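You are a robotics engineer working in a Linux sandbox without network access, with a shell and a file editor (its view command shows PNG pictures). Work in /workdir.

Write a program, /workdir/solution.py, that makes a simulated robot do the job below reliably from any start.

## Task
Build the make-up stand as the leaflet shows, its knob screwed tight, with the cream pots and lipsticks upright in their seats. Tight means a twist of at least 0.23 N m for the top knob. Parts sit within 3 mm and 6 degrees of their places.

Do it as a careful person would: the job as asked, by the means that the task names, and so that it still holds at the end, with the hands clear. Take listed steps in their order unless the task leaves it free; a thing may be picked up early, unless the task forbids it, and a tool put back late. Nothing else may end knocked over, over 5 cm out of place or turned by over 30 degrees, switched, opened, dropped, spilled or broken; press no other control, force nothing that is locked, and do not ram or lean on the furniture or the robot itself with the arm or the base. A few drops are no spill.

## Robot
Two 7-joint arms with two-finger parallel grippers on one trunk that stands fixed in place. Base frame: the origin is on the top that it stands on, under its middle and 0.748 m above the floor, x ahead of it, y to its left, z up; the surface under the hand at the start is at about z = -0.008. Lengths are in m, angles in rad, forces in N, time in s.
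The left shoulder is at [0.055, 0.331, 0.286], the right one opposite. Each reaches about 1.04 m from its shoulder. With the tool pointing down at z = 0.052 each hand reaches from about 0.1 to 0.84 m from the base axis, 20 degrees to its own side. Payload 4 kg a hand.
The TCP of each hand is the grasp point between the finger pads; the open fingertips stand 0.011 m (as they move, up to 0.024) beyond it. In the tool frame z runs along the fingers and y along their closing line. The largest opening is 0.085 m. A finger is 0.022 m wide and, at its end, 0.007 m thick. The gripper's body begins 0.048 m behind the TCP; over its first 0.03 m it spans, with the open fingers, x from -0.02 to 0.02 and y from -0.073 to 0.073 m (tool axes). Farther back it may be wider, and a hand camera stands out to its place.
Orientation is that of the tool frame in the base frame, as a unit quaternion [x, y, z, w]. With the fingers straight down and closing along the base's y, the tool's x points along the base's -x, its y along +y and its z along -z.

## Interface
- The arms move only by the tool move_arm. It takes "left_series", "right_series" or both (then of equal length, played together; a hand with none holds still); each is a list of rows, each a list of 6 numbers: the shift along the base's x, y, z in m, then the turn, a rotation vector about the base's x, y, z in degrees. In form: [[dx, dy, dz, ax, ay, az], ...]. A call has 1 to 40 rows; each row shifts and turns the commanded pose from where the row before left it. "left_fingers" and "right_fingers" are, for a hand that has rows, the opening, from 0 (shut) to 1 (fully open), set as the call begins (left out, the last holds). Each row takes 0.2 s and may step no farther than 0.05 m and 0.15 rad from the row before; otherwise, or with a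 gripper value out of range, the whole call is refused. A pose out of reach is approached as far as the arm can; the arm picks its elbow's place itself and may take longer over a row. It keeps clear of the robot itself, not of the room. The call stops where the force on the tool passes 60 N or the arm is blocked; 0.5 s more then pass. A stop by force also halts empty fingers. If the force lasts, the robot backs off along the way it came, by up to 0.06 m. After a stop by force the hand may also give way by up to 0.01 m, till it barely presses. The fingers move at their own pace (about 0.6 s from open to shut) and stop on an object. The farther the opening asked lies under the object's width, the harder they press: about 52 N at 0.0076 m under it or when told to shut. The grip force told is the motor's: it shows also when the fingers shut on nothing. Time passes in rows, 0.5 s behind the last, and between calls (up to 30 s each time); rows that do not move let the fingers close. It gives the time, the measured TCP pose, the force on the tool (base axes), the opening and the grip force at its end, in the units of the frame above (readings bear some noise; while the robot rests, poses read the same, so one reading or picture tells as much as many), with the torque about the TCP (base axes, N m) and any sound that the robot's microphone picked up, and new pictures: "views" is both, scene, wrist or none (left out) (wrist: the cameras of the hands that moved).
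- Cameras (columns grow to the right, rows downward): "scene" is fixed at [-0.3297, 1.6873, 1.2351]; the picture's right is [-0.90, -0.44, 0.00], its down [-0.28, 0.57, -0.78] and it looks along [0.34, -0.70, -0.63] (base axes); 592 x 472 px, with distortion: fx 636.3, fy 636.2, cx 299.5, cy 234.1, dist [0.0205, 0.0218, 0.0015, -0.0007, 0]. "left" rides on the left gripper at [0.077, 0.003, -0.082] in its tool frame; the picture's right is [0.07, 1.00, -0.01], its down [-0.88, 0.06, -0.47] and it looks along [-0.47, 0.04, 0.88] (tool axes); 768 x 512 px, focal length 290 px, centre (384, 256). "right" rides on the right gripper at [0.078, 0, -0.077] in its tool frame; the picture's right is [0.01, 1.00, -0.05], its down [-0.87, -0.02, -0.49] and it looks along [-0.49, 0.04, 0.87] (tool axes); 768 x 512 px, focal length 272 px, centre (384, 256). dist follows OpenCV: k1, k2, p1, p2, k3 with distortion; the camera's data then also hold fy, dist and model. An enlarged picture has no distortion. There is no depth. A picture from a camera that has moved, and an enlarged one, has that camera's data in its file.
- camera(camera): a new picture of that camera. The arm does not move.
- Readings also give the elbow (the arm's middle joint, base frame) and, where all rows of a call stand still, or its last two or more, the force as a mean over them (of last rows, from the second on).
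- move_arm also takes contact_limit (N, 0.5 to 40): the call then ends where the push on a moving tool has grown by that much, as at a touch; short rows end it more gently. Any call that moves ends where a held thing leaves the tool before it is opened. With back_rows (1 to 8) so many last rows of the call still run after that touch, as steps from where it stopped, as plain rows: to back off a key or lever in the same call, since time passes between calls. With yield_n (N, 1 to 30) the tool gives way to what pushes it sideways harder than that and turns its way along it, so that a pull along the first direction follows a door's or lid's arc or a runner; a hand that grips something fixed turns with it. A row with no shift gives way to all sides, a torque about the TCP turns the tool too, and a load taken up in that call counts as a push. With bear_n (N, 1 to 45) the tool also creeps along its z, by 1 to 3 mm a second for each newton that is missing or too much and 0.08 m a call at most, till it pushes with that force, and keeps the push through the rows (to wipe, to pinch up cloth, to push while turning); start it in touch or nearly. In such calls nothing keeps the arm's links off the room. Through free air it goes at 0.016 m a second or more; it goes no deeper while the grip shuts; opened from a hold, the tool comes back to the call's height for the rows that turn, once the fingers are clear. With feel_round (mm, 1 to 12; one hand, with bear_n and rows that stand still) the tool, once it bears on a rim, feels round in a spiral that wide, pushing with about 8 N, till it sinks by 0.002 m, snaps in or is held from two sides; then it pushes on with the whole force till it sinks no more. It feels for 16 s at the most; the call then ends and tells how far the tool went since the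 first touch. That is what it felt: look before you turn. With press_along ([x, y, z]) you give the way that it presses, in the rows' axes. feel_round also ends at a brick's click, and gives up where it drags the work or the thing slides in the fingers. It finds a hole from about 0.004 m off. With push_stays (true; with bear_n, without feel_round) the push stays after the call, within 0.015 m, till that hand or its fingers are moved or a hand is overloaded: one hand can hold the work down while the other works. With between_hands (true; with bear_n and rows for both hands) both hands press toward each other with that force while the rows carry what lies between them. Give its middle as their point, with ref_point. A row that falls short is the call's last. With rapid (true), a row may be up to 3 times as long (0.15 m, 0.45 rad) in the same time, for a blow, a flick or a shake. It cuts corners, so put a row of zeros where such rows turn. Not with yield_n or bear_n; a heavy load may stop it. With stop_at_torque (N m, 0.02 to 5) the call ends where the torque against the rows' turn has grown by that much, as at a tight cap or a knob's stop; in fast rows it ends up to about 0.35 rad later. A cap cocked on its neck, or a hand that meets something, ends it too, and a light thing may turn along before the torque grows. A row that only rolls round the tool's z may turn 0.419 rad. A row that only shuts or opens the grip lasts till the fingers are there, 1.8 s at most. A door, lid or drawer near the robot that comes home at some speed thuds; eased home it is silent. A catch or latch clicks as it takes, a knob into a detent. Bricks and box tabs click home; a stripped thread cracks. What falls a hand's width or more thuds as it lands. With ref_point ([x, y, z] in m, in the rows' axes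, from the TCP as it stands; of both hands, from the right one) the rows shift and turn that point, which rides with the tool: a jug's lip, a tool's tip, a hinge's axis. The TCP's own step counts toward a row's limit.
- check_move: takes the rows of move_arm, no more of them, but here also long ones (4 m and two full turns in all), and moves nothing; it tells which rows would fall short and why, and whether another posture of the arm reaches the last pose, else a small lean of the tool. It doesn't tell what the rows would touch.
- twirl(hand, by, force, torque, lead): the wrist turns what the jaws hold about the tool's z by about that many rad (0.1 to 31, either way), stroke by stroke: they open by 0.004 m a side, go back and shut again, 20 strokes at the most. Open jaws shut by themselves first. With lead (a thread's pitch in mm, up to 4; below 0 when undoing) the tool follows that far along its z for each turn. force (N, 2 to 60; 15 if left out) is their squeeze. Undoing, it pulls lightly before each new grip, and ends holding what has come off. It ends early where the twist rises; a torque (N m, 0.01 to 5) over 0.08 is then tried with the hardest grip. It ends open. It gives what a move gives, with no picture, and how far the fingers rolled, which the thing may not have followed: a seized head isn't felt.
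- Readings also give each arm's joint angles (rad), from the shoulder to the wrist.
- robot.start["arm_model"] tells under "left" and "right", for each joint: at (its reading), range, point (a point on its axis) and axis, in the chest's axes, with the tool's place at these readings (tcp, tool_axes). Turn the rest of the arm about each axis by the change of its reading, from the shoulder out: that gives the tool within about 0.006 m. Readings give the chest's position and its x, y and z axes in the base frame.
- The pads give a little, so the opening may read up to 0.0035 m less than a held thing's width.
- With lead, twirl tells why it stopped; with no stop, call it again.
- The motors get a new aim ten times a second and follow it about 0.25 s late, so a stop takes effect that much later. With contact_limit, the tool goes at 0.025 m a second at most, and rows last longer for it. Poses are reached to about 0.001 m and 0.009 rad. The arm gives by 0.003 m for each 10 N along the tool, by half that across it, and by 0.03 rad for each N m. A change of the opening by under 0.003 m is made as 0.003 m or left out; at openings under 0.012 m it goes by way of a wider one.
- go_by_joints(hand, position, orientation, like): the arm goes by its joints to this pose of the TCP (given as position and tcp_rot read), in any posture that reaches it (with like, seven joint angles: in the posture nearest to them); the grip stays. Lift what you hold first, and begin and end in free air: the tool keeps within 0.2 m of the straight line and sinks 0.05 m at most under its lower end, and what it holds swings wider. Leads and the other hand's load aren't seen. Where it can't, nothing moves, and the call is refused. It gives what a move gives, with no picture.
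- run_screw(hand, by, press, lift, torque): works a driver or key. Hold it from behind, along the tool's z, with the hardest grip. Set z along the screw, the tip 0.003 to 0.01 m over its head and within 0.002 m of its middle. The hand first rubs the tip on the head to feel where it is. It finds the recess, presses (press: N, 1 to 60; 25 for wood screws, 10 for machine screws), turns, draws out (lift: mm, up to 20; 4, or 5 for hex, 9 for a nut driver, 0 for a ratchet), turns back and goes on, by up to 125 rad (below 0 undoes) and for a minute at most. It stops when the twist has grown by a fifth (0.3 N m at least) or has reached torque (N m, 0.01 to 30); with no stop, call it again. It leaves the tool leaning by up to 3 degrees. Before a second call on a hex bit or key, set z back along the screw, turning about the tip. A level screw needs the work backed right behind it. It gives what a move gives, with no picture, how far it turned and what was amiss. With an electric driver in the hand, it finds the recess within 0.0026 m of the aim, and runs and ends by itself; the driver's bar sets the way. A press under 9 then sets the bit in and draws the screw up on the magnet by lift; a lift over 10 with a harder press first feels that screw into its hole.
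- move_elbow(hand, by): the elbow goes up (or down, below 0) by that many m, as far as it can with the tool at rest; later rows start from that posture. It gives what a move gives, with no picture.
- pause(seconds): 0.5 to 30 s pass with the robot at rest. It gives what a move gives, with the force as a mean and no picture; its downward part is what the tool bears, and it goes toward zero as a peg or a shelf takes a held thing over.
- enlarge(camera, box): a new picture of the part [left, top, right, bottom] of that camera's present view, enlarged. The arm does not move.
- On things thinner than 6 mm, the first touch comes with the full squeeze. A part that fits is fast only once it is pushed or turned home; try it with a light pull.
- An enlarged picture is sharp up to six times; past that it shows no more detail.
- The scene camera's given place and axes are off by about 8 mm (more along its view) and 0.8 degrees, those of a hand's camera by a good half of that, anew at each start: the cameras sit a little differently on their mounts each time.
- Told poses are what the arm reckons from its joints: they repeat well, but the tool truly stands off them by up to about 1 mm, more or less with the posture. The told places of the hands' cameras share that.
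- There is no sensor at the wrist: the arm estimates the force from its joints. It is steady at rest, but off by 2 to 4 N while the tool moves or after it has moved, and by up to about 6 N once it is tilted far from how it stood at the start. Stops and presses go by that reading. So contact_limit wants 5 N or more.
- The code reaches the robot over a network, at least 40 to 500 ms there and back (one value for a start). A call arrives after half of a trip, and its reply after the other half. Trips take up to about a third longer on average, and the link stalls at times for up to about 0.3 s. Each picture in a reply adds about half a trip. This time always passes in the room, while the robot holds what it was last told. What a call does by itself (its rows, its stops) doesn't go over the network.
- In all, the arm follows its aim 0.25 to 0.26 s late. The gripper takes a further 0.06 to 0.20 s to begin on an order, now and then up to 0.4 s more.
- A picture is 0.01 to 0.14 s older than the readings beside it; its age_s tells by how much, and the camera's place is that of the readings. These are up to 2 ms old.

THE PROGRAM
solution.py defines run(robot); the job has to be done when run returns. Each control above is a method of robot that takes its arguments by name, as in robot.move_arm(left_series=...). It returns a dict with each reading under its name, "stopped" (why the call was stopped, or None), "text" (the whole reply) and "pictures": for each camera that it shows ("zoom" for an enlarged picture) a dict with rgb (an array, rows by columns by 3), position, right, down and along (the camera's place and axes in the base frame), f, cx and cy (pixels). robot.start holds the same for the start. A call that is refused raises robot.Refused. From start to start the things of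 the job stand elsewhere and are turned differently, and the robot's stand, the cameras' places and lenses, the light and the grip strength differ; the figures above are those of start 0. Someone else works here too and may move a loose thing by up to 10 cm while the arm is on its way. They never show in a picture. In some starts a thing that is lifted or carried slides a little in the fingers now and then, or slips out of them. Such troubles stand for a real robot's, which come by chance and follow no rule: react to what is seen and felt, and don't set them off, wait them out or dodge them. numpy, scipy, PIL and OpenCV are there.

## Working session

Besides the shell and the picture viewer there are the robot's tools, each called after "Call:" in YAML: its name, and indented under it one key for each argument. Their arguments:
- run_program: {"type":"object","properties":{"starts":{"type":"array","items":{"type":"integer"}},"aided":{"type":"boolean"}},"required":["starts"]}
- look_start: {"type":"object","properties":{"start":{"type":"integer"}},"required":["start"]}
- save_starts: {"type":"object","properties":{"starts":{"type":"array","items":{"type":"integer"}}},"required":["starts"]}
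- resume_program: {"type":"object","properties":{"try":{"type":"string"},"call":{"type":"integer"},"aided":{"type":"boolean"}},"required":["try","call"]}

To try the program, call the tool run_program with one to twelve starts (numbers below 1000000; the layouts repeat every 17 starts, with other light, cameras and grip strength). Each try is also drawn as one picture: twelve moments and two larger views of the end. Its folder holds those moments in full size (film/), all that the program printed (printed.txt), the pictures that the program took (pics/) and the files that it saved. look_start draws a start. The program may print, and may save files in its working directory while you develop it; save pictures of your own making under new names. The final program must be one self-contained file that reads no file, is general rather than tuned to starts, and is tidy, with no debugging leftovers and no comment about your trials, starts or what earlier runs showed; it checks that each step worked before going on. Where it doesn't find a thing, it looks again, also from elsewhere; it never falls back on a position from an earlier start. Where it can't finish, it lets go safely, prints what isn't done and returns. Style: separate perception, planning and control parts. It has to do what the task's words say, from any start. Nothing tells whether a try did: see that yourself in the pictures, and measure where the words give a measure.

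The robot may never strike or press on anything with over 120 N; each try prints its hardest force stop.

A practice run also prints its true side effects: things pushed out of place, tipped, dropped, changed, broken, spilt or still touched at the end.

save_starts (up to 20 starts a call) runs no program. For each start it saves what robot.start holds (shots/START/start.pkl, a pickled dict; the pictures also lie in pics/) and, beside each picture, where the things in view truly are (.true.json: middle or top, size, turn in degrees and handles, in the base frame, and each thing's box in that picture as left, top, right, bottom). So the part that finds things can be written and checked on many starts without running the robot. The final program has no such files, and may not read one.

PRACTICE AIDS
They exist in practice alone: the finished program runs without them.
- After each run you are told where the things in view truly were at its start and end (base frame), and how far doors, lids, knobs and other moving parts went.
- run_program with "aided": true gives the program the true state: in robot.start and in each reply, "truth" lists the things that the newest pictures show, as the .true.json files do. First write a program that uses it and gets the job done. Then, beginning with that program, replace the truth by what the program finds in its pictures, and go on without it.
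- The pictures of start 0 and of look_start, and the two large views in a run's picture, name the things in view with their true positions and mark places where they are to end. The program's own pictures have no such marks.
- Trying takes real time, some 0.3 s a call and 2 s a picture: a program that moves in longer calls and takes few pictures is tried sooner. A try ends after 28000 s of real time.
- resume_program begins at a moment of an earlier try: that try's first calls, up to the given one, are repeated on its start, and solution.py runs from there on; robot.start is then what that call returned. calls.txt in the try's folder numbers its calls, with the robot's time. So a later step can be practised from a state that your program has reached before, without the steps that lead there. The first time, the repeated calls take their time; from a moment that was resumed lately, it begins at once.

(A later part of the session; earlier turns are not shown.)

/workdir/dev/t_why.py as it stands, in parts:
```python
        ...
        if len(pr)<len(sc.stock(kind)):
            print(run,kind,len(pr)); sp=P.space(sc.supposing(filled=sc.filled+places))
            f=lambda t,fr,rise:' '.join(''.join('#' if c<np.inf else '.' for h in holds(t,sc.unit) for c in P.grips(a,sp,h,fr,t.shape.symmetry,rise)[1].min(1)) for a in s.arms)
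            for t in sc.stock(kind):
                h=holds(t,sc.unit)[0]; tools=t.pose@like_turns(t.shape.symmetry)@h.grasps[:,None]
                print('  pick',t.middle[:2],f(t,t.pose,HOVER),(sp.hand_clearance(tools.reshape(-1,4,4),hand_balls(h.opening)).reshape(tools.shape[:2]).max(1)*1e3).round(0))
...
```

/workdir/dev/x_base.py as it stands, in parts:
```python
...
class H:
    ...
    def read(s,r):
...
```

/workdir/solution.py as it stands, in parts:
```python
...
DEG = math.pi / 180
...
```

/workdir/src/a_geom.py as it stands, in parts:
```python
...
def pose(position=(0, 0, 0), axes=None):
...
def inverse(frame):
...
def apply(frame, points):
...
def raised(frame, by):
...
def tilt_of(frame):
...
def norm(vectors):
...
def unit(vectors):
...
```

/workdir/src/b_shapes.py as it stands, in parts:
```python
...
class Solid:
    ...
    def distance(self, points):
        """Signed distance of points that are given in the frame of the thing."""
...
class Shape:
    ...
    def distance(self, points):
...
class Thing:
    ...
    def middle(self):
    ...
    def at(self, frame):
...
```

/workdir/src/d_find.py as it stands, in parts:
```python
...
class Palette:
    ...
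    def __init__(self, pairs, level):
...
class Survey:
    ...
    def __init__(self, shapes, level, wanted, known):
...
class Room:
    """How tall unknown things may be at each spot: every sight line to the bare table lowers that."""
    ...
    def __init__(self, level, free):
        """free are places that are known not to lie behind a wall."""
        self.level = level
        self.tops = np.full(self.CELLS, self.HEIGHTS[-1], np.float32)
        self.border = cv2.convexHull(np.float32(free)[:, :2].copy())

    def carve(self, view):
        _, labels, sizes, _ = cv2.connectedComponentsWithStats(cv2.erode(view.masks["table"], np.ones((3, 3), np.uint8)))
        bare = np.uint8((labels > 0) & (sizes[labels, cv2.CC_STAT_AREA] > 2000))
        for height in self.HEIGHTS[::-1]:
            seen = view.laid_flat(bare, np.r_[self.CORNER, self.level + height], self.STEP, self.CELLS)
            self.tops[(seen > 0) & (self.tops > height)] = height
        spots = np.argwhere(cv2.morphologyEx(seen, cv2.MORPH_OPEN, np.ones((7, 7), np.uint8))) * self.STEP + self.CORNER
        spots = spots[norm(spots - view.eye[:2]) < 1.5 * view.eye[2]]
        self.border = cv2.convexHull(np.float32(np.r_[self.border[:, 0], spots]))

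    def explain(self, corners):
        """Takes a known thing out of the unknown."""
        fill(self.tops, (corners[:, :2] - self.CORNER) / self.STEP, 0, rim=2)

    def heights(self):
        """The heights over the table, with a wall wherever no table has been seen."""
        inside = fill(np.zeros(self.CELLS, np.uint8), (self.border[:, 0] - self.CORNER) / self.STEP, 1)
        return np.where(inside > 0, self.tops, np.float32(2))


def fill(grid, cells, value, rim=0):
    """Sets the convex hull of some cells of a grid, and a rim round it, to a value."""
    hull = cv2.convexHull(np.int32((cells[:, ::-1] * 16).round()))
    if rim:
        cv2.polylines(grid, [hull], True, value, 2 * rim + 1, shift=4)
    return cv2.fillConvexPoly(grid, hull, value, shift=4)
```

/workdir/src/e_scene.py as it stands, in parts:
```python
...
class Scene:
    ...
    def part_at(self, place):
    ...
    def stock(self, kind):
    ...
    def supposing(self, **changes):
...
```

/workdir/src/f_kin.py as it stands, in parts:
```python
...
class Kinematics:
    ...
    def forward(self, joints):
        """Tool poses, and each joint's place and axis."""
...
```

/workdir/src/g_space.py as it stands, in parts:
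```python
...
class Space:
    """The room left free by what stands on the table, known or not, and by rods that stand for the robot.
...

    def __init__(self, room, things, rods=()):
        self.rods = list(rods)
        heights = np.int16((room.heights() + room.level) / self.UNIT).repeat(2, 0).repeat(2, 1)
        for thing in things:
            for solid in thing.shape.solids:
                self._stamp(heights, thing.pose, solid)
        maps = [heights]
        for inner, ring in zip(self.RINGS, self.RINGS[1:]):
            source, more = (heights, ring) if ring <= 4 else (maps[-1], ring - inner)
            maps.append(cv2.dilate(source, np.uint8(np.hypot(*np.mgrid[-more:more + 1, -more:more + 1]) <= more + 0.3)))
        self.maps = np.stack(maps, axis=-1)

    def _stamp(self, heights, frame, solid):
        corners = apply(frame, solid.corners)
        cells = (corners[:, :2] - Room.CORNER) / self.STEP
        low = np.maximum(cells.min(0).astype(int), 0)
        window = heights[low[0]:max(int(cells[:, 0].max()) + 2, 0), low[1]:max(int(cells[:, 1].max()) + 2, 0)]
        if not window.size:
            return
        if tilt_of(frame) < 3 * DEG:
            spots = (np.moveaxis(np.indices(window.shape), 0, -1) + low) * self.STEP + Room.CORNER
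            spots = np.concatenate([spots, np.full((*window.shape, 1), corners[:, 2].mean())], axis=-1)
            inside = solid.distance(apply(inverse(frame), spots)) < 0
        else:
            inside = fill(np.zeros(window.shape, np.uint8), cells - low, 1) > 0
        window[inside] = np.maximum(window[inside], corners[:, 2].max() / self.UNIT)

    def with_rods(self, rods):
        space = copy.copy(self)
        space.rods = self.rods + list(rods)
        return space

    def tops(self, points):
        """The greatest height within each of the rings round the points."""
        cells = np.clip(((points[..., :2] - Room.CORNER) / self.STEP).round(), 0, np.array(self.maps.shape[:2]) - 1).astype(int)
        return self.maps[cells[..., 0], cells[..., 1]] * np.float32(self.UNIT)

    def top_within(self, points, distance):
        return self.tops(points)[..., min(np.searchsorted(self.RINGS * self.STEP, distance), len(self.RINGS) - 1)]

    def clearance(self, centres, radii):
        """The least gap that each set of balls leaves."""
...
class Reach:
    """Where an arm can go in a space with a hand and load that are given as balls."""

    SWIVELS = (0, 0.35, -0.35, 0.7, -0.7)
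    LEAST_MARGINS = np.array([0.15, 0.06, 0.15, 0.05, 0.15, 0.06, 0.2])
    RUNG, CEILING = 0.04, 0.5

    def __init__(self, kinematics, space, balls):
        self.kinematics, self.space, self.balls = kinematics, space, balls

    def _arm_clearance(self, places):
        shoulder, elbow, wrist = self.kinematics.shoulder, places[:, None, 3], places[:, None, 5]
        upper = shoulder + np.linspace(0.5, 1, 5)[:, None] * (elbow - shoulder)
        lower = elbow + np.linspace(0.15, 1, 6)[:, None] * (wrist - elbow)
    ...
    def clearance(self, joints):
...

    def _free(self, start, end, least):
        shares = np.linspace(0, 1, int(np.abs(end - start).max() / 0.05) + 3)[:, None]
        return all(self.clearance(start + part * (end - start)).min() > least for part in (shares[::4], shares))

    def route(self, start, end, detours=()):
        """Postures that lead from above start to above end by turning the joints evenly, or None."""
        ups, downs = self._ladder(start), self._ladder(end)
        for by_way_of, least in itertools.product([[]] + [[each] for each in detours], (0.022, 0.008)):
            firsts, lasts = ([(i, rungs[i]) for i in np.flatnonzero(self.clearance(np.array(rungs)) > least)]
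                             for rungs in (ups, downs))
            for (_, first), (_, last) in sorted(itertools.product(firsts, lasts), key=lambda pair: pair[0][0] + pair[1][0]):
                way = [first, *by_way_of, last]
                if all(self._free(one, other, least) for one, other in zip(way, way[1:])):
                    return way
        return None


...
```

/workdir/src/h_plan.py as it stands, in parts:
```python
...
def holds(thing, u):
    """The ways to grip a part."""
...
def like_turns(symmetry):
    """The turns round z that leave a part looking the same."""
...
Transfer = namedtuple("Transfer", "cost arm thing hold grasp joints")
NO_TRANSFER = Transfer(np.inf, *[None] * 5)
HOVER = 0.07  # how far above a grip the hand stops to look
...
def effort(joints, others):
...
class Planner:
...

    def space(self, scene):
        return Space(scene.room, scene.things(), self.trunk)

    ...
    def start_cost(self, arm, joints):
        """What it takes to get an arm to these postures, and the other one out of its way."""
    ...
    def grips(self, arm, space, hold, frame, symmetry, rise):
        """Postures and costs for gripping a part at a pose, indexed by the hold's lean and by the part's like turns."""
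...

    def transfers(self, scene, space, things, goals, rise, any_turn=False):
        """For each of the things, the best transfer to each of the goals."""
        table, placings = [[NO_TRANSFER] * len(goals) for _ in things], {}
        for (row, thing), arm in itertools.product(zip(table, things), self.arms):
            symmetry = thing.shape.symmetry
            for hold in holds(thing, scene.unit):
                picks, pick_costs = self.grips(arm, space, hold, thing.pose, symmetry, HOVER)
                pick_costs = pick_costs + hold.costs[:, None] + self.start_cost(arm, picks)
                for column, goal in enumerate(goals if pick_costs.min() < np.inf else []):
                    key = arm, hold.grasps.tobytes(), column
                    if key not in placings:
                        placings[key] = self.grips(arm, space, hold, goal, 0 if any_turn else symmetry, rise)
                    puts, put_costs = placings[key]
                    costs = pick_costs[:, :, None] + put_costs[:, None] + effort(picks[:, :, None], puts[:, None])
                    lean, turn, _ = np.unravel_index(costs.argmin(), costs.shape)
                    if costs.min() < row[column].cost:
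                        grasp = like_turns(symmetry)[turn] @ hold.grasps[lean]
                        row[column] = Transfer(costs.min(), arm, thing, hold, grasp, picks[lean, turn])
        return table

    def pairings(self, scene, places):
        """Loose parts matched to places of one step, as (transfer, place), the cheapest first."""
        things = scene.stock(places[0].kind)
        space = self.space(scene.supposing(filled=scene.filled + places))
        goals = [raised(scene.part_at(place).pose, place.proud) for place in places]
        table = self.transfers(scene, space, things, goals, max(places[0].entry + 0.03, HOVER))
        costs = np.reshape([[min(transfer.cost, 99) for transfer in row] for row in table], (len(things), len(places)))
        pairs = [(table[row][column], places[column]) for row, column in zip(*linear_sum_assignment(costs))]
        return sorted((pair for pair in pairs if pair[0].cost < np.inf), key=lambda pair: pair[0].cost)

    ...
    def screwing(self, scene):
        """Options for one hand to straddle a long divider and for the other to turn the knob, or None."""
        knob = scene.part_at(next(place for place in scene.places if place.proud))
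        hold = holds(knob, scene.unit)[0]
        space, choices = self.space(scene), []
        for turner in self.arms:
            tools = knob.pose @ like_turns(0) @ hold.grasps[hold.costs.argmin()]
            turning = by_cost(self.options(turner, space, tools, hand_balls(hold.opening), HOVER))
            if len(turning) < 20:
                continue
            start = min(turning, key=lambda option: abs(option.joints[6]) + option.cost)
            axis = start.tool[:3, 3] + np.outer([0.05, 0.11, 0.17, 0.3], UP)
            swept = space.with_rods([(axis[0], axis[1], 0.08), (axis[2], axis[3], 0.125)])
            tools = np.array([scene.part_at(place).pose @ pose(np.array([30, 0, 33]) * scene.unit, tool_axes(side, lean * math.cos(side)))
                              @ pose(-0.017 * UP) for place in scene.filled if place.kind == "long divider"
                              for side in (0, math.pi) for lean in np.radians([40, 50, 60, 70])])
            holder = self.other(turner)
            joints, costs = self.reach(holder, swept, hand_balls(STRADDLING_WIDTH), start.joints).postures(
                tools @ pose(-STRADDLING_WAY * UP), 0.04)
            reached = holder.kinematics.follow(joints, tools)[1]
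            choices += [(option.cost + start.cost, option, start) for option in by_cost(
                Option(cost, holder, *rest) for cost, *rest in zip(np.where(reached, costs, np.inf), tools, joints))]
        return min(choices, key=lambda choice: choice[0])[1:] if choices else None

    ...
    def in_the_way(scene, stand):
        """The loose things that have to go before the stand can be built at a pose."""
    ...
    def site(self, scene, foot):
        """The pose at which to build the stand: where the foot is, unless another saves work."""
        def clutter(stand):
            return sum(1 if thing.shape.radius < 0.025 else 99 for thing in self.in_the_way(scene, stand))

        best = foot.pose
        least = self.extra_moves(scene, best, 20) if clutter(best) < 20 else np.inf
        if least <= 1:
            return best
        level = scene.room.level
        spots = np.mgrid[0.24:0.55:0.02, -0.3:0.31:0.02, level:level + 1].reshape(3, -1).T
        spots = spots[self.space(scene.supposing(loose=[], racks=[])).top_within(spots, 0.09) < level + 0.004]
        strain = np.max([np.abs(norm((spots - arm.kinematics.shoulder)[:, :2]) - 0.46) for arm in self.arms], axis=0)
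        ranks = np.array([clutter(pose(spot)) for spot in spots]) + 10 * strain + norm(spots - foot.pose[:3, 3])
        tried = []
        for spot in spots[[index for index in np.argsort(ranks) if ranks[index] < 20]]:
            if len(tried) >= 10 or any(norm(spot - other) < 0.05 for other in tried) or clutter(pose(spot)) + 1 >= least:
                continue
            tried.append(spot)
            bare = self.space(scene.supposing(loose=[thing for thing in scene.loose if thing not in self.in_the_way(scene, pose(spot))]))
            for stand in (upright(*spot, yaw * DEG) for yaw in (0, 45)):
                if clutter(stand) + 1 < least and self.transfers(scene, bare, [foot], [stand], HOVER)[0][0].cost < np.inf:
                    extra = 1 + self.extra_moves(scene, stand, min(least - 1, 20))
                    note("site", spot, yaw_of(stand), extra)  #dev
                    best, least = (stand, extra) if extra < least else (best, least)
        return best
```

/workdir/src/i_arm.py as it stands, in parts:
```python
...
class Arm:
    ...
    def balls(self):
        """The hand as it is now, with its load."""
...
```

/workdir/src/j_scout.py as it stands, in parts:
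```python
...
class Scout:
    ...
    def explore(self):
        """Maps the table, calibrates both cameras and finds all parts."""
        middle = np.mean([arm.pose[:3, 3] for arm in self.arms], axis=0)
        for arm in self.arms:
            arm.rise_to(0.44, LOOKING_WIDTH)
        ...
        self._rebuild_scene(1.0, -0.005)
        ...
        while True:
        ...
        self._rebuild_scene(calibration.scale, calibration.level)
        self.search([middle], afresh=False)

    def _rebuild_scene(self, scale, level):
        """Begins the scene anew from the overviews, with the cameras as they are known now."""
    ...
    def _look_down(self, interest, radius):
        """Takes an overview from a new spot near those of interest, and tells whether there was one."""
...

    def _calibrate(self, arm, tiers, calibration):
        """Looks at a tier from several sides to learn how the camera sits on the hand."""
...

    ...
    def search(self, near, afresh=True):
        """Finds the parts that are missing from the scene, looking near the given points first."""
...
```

View /tmp/m.png

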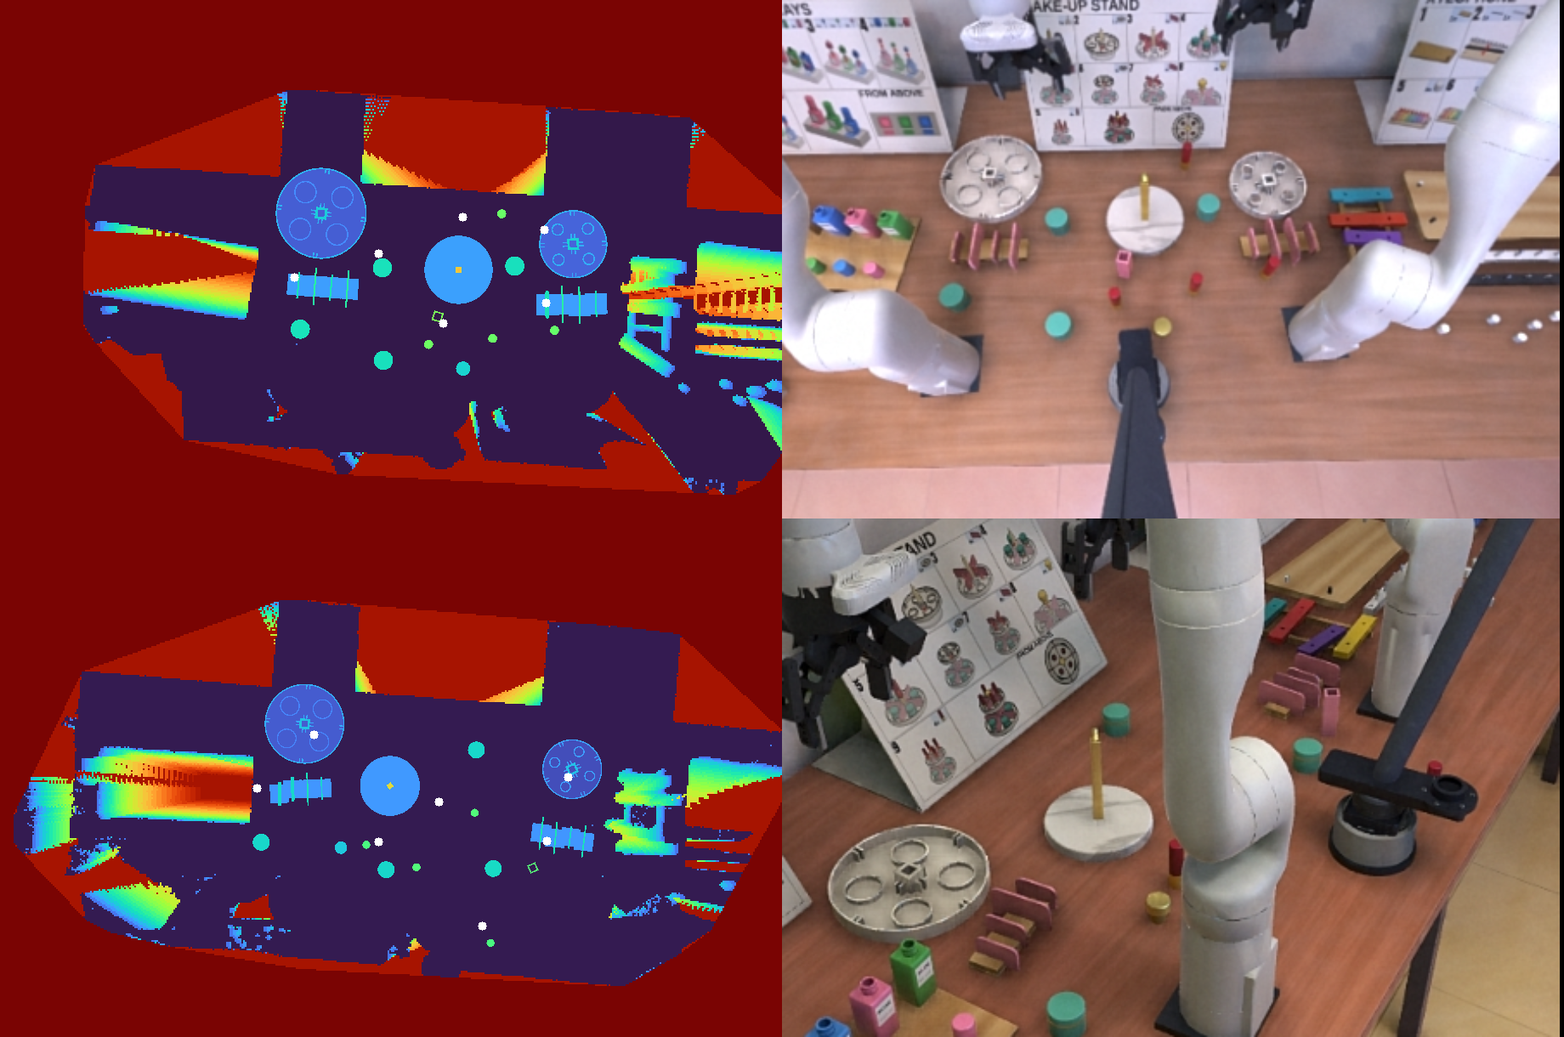

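```bash
cd /workdir && python - <<'E'
p='src/g_space.py'; s=open(p).read()
old=s[s.index("    def __init__(self, room, things, rods=()):"):s.index("    def with_rods(")]
new='''    def __init__(self, room, things, rods=()):
        self.level, self.rods = room.level, list(rods)
        self.maps = self._room_maps(room, room.changes).copy()
        for thing in things:
            low, patch = self._thing_maps(thing.shape, thing.pose.tobytes())
            window = self.maps[low[0]:, low[1]:][:len(patch), :patch.shape[1]]
            np.maximum(window, patch[:len(window), :window.shape[1]], out=window)

    @classmethod
    def _spread(cls, heights):
        maps = [np.int16(heights / cls.UNIT)]
        for inner, ring in zip(cls.RINGS, cls.RINGS[1:]):
            source, more = (maps[0], ring) if ring <= 4 else (maps[-1], ring - inner)
            maps.append(cv2.dilate(source, np.uint8(np.hypot(*np.mgrid[-more:more + 1, -more:more + 1]) <= more + 0.3)))
        return cv2.merge(maps)

    @classmethod
    @functools.lru_cache(1)
    def _room_maps(cls, room, _changes):
        return cls._spread((room.heights() + np.float32(room.level)).repeat(2, 0).repeat(2, 1))

    @classmethod
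    @functools.lru_cache(100)
    def _thing_maps(cls, shape, pose_bytes):
        """The first cell of a window round a thing, and the maps within it."""
        frame = np.frombuffer(pose_bytes).reshape(4, 4)
        cells = (apply(frame, shape.corners)[:, :2] - Room.CORNER) / cls.STEP
        low = np.maximum(cells.min(0).astype(int) - cls.RINGS[-1], 0)
        heights = np.full(np.ptp(cells, axis=0).astype(int) + 2 * cls.RINGS[-1] + 2, -1.0)
        for solid in shape.solids:
            corners = apply(frame, solid.corners)
            covered = np.argwhere(fill(np.zeros(heights.shape, np.uint8), (corners[:, :2] - Room.CORNER) / cls.STEP - low, 1))
            if tilt_of(frame) < 3 * DEG:
                spots = np.c_[(covered + low) * cls.STEP + Room.CORNER, np.full(len(covered), corners[:, 2].mean())]
                covered = covered[solid.distance(apply(inverse(frame), spots)) < 0]
            np.maximum.at(heights, tuple(covered.T), corners[:, 2].max())
        return low, cls._spread(heights)

'''
s=s.replace(old,new)
s=s.replace('''    def _free(self, start, end, least):
        shares = np.linspace(0, 1, int(np.abs(end - start).max() / 0.05) + 3)[:, None]
        return all(self.clearance(start + part * (end - start)).min() > least for part in (shares[::4], shares))
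''','''    def _aloft(self, joints, least):
        """Which postures are clear of everything, even of a small part that has been moved unseen."""
        lowest = (self.kinematics.forward(joints)[0][:, 2] @ np.c_[self.balls[:, :3], np.ones(len(self.balls))].T - self.balls[:, 3])
        return (lowest.min(1) > self.space.level + self.FLOOR) & (self.clearance(joints) > least)

    def _free(self, start, end, least):
        shares = np.linspace(0, 1, int(np.abs(end - start).max() / 0.05) + 3)[:, None]
        return all(self._aloft(start + part * (end - start), least).all() for part in (shares[::4], shares))
''')
s=s.replace("np.flatnonzero(self.clearance(np.array(rungs)) > least)","np.flatnonzero(self._aloft(np.array(rungs), least))")
s=s.replace("RUNG, CEILING = 0.04, 0.5","RUNG, FLOOR, CEILING = 0.04, 0.085, 0.5")
open(p,'w').write(s)

p='src/d_find.py'; s=open(p).read()
s=s.replace('''        self.level = level
        self.tops''','''        self.level, self.changes = level, 0
        self.tops''')
s=s.replace('''        self.border = cv2.convexHull(np.float32(np.r_[self.border[:, 0], spots]))
''','''        self.border = cv2.convexHull(np.float32(np.r_[self.border[:, 0], spots]))
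        self.changes += 1
''')
s=s.replace('''self.STEP, 0, rim=2)
''','''self.STEP, 0, rim=2)
        self.changes += 1

    def vantage_points(self, things):
        """Spots beyond what seems tall next to the things, from above which it may prove to be low."""
        tall = cv2.morphologyEx(np.uint8(self.heights() > 0.15), cv2.MORPH_OPEN, np.ones((2, 2), np.uint8))
        tall = np.argwhere(tall) * self.STEP + self.CORNER
        for thing in things:
            ways = tall - thing.middle[:2]
            way = ways[norm(ways).argmin()]
            if norm(way) < (0.3 if thing.kind == "foot" else 0.13):
                yield thing.middle[:2] + way + 0.18 * unit(way)
''')
open(p,'w').write(s)

p='src/h_plan.py'; s=open(p).read()
s=s.replace('''    def space(self, scene):
        return Space(scene.room, scene.things(), self.trunk)''','''    def space(self, scene, but=None):
        return Space(scene.room, [thing for thing in scene.things() if thing is not but], self.trunk)''')
old=s[s.index("    def transfers("):s.index("        costs = np.reshape([[min(transfer.cost, 99)")]
new='''    def transfers(self, scene, things, goals, rise, any_turn=False):
        """For each of the things, the best transfer to each of the goals."""
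        table, placings = [[NO_TRANSFER] * len(goals) for _ in things], {}
        for row, thing in zip(table, things):
            space, symmetry = self.space(scene, but=thing), thing.shape.symmetry
            for arm, hold in itertools.product(self.arms, holds(thing, scene.unit)):
                picks, pick_costs = self.grips(arm, space, hold, thing.pose, symmetry, HOVER)
                pick_costs = pick_costs + hold.costs[:, None] + self.start_cost(arm, picks)
                for column, goal in enumerate(goals if pick_costs.min() < np.inf else []):
                    key = arm, hold.grasps.tobytes(), column
                    if key not in placings:
                        placings[key] = self.grips(arm, space, hold, goal, 0 if any_turn else symmetry, rise)
                    puts, put_costs = placings[key]
                    costs = pick_costs[:, :, None] + put_costs[:, None] + effort(picks[:, :, None], puts[:, None])
                    lean, turn, _ = np.unravel_index(costs.argmin(), costs.shape)
                    if costs.min() < row[column].cost:
                        grasp = like_turns(symmetry)[turn] @ hold.grasps[lean]
                        row[column] = Transfer(costs.min(), arm, thing, hold, grasp, picks[lean, turn])
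        return table

    def pairings(self, scene, places):
        """Loose parts matched to places of one step, as (transfer, place), the cheapest first."""
        things = scene.stock(places[0].kind)
        goals = [raised(scene.part_at(place).pose, place.proud) for place in places]
        table = self.transfers(scene, things, goals, max(places[0].entry + 0.03, HOVER))
'''
s=s.replace(old,new)
s=s.replace('''            bare = self.space(scene.supposing(loose=[thing for thing in scene.loose if thing not in self.in_the_way(scene, pose(spot))]))
''','''            cleared = self.in_the_way(scene, pose(spot))
            bare = scene.supposing(loose=[thing for thing in scene.loose if thing not in cleared])
''').replace("self.transfers(scene, bare, [foot]","self.transfers(bare, [foot]")
s=s.replace('''        knob = scene.part_at(next(place for place in scene.places if place.proud))
        hold = holds(knob, scene.unit)[0]
        space, choices = self.space(scene), []''','''        knob = scene.part_at(next(place for place in scene.places if place.proud))
        hold = holds(knob, scene.unit)[0]
        space, choices = self.space(scene.supposing(filled=[place for place in scene.filled if not place.proud])), []''')
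open(p,'w').write(s)

p='src/j_scout.py'; s=open(p).read()
s=s.replace('''        self.search([middle], afresh=False)
''','''        self.search([middle], afresh=False)
        self.look_round(self.scene.loose)
''')
s=s.replace('''    def _calibrate(self''','''    def look_round(self, things):
        """Makes sure how much room there is next to the things."""
        self.overviews = []
        while self._look_down(list(self.scene.room.vantage_points(things)), 0.06):
            pass

    def _calibrate(self''')
open(p,'w').write(s)
E
export OMP_NUM_THREADS=1; timeout 550 python dev/t_site.py;  python dev/t_site.py runs/021_start0
```

```text
021_start0 foot [0.258 0.446] site same yaw -180 extra inf clear ['pot'] cpu 1
021_start1 foot [ 0.324 -0.04 ] site [0.24 0.  ] yaw 45 extra 5.0 clear ['sleeve', 'lipstick'] cpu 31
021_start7 foot [0.433 0.1  ] site [0.38 0.  ] yaw 0 extra 1.0 clear ['pot'] cpu 10
021_start8 foot [0.412 0.388] site same yaw -147 extra 0.0 clear [] cpu 3
022_start10 foot [0.292 0.114] site same yaw -78 extra 0.0 clear [] cpu 3
022_start11 foot [ 0.288 -0.036] site same yaw -119 extra 0.0 clear [] cpu 3
022_start13 foot [ 0.358 -0.029] site same yaw -166 extra 0.0 clear [] cpu 3
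022_start14 foot [ 0.256 -0.138] site same yaw -101 extra 0.0 clear [] cpu 3
022_start15 foot [ 0.305 -0.056] site [ 0.32 -0.06] yaw 0 extra 0.0 clear [] cpu 7
022_start16 foot [0.332 0.455] site same yaw -92 extra 1.0 clear ['lipstick'] cpu 4
022_start2 foot [0.227 0.115] site [0.28 0.12] yaw 0 extra 0.0 clear [] cpu 7
022_start4 foot [ 0.31  -0.014] site same yaw 108 extra 0.0 clear [] cpu 3
022_start5 foot [0.373 0.157] site same yaw -154 extra 1.0 clear ['pot'] cpu 3
022_start6 foot [ 0.313 -0.161] site same yaw 120 extra 3.0 clear [] cpu 16
022_start9 foot [0.33  0.122] site same yaw 127 extra 6.0 clear [] cpu 37
021_start0 foot [0.258 0.446] site same yaw -180 extra inf clear ['pot'] cpu 1
site fails at long divider 7.0 2
site fails at long divider 7.0 2
```

```bash
cd /workdir && sed -i 's/spots = np.mgrid\[0.24:0.55:0.02, -0.3:0.31:0.02/spots = np.mgrid[0.24:0.55:0.02, -0.5:0.51:0.02/' src/h_plan.py && python dev/t_site.py runs/021_start0 | tail -12; sed -i 's/sp=P.space(sc.supposing(filled=sc.filled+places))/sp=P.space(sc)/; s/                h=holds(t,sc.unit)\[0\];/                sp=P.space(sc,but=t); h=holds(t,sc.unit)[0];/' dev/t_why.py; python dev/t_why.py 022_start6 022_start2
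```

```text
021_start0 foot [0.258 0.446] site [0.36 0.32] yaw 0 extra 1.0 clear ['lipstick'] cpu 8
site fails at long divider 7.0 2
site fails at long divider 3.0 3
site [ 0.26   0.42  -0.009] 0.0 inf
site fails at long divider 3.0 3
site [ 0.26   0.42  -0.009] 0.7853981633974484 inf
site [ 0.36   0.32  -0.009] 0.0 2.0
site fails at long divider 6.0 2
site [ 0.26   0.5   -0.009] 0.0 inf
site fails at long divider 3.0 3
site [ 0.26   0.5   -0.009] 0.7853981633974484 inf
022_start6 long divider 3
  pick [0.152 0.013] .######## ..#####.. [6. 6. 6. 6. 6. 6. 6. 6. 6.]
  pick [ 0.43  -0.355] ......... ######### [10. 10. 10. 10. 10. 10. 10. 10.  1.]
  pick [0.123 0.034] .######## ..#####.. [ 8.  8.  7. 10.  9. 10.  7.  8.  8.]
  pick [0.096 0.059] ...#..... ...#..... [-5. -5. -1.  3. -1. -1. -1. -5. -5.]
  put  [ 0.286 -0.114] ###.##### ###.#####
  put  [ 0.265 -0.188] ....##... ....#....
  put  [ 0.34  -0.209] ....##... ###.#####
  put  [ 0.36  -0.134] ....##... ....##...
022_start2 long divider 3
  pick [0.207 0.465] ####.#### ......... [10. 10. 10. 10. 10. 10. 10. 10. 10.]
  pick [0.21  0.539] ######### ......... [ 9. 10. 10. 10. 10. 10. 10. 10.  9.]
  pick [0.209 0.503] ####.#### ......... [10. 10. 10. 10. 10. 10. 10. 10. 10.]
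  pick [0.213 0.578] ##.....## ......... [ 9.  9. -1. -5. -5. -5. -1.  9.  9.]
  put  [0.206 0.062] ###..#### .##..###.
  put  [0.28  0.094] ###..#### ###..####
  put  [0.247 0.168] ##.....#. ..#..###.
  put  [0.174 0.136] ......... .....#...
```

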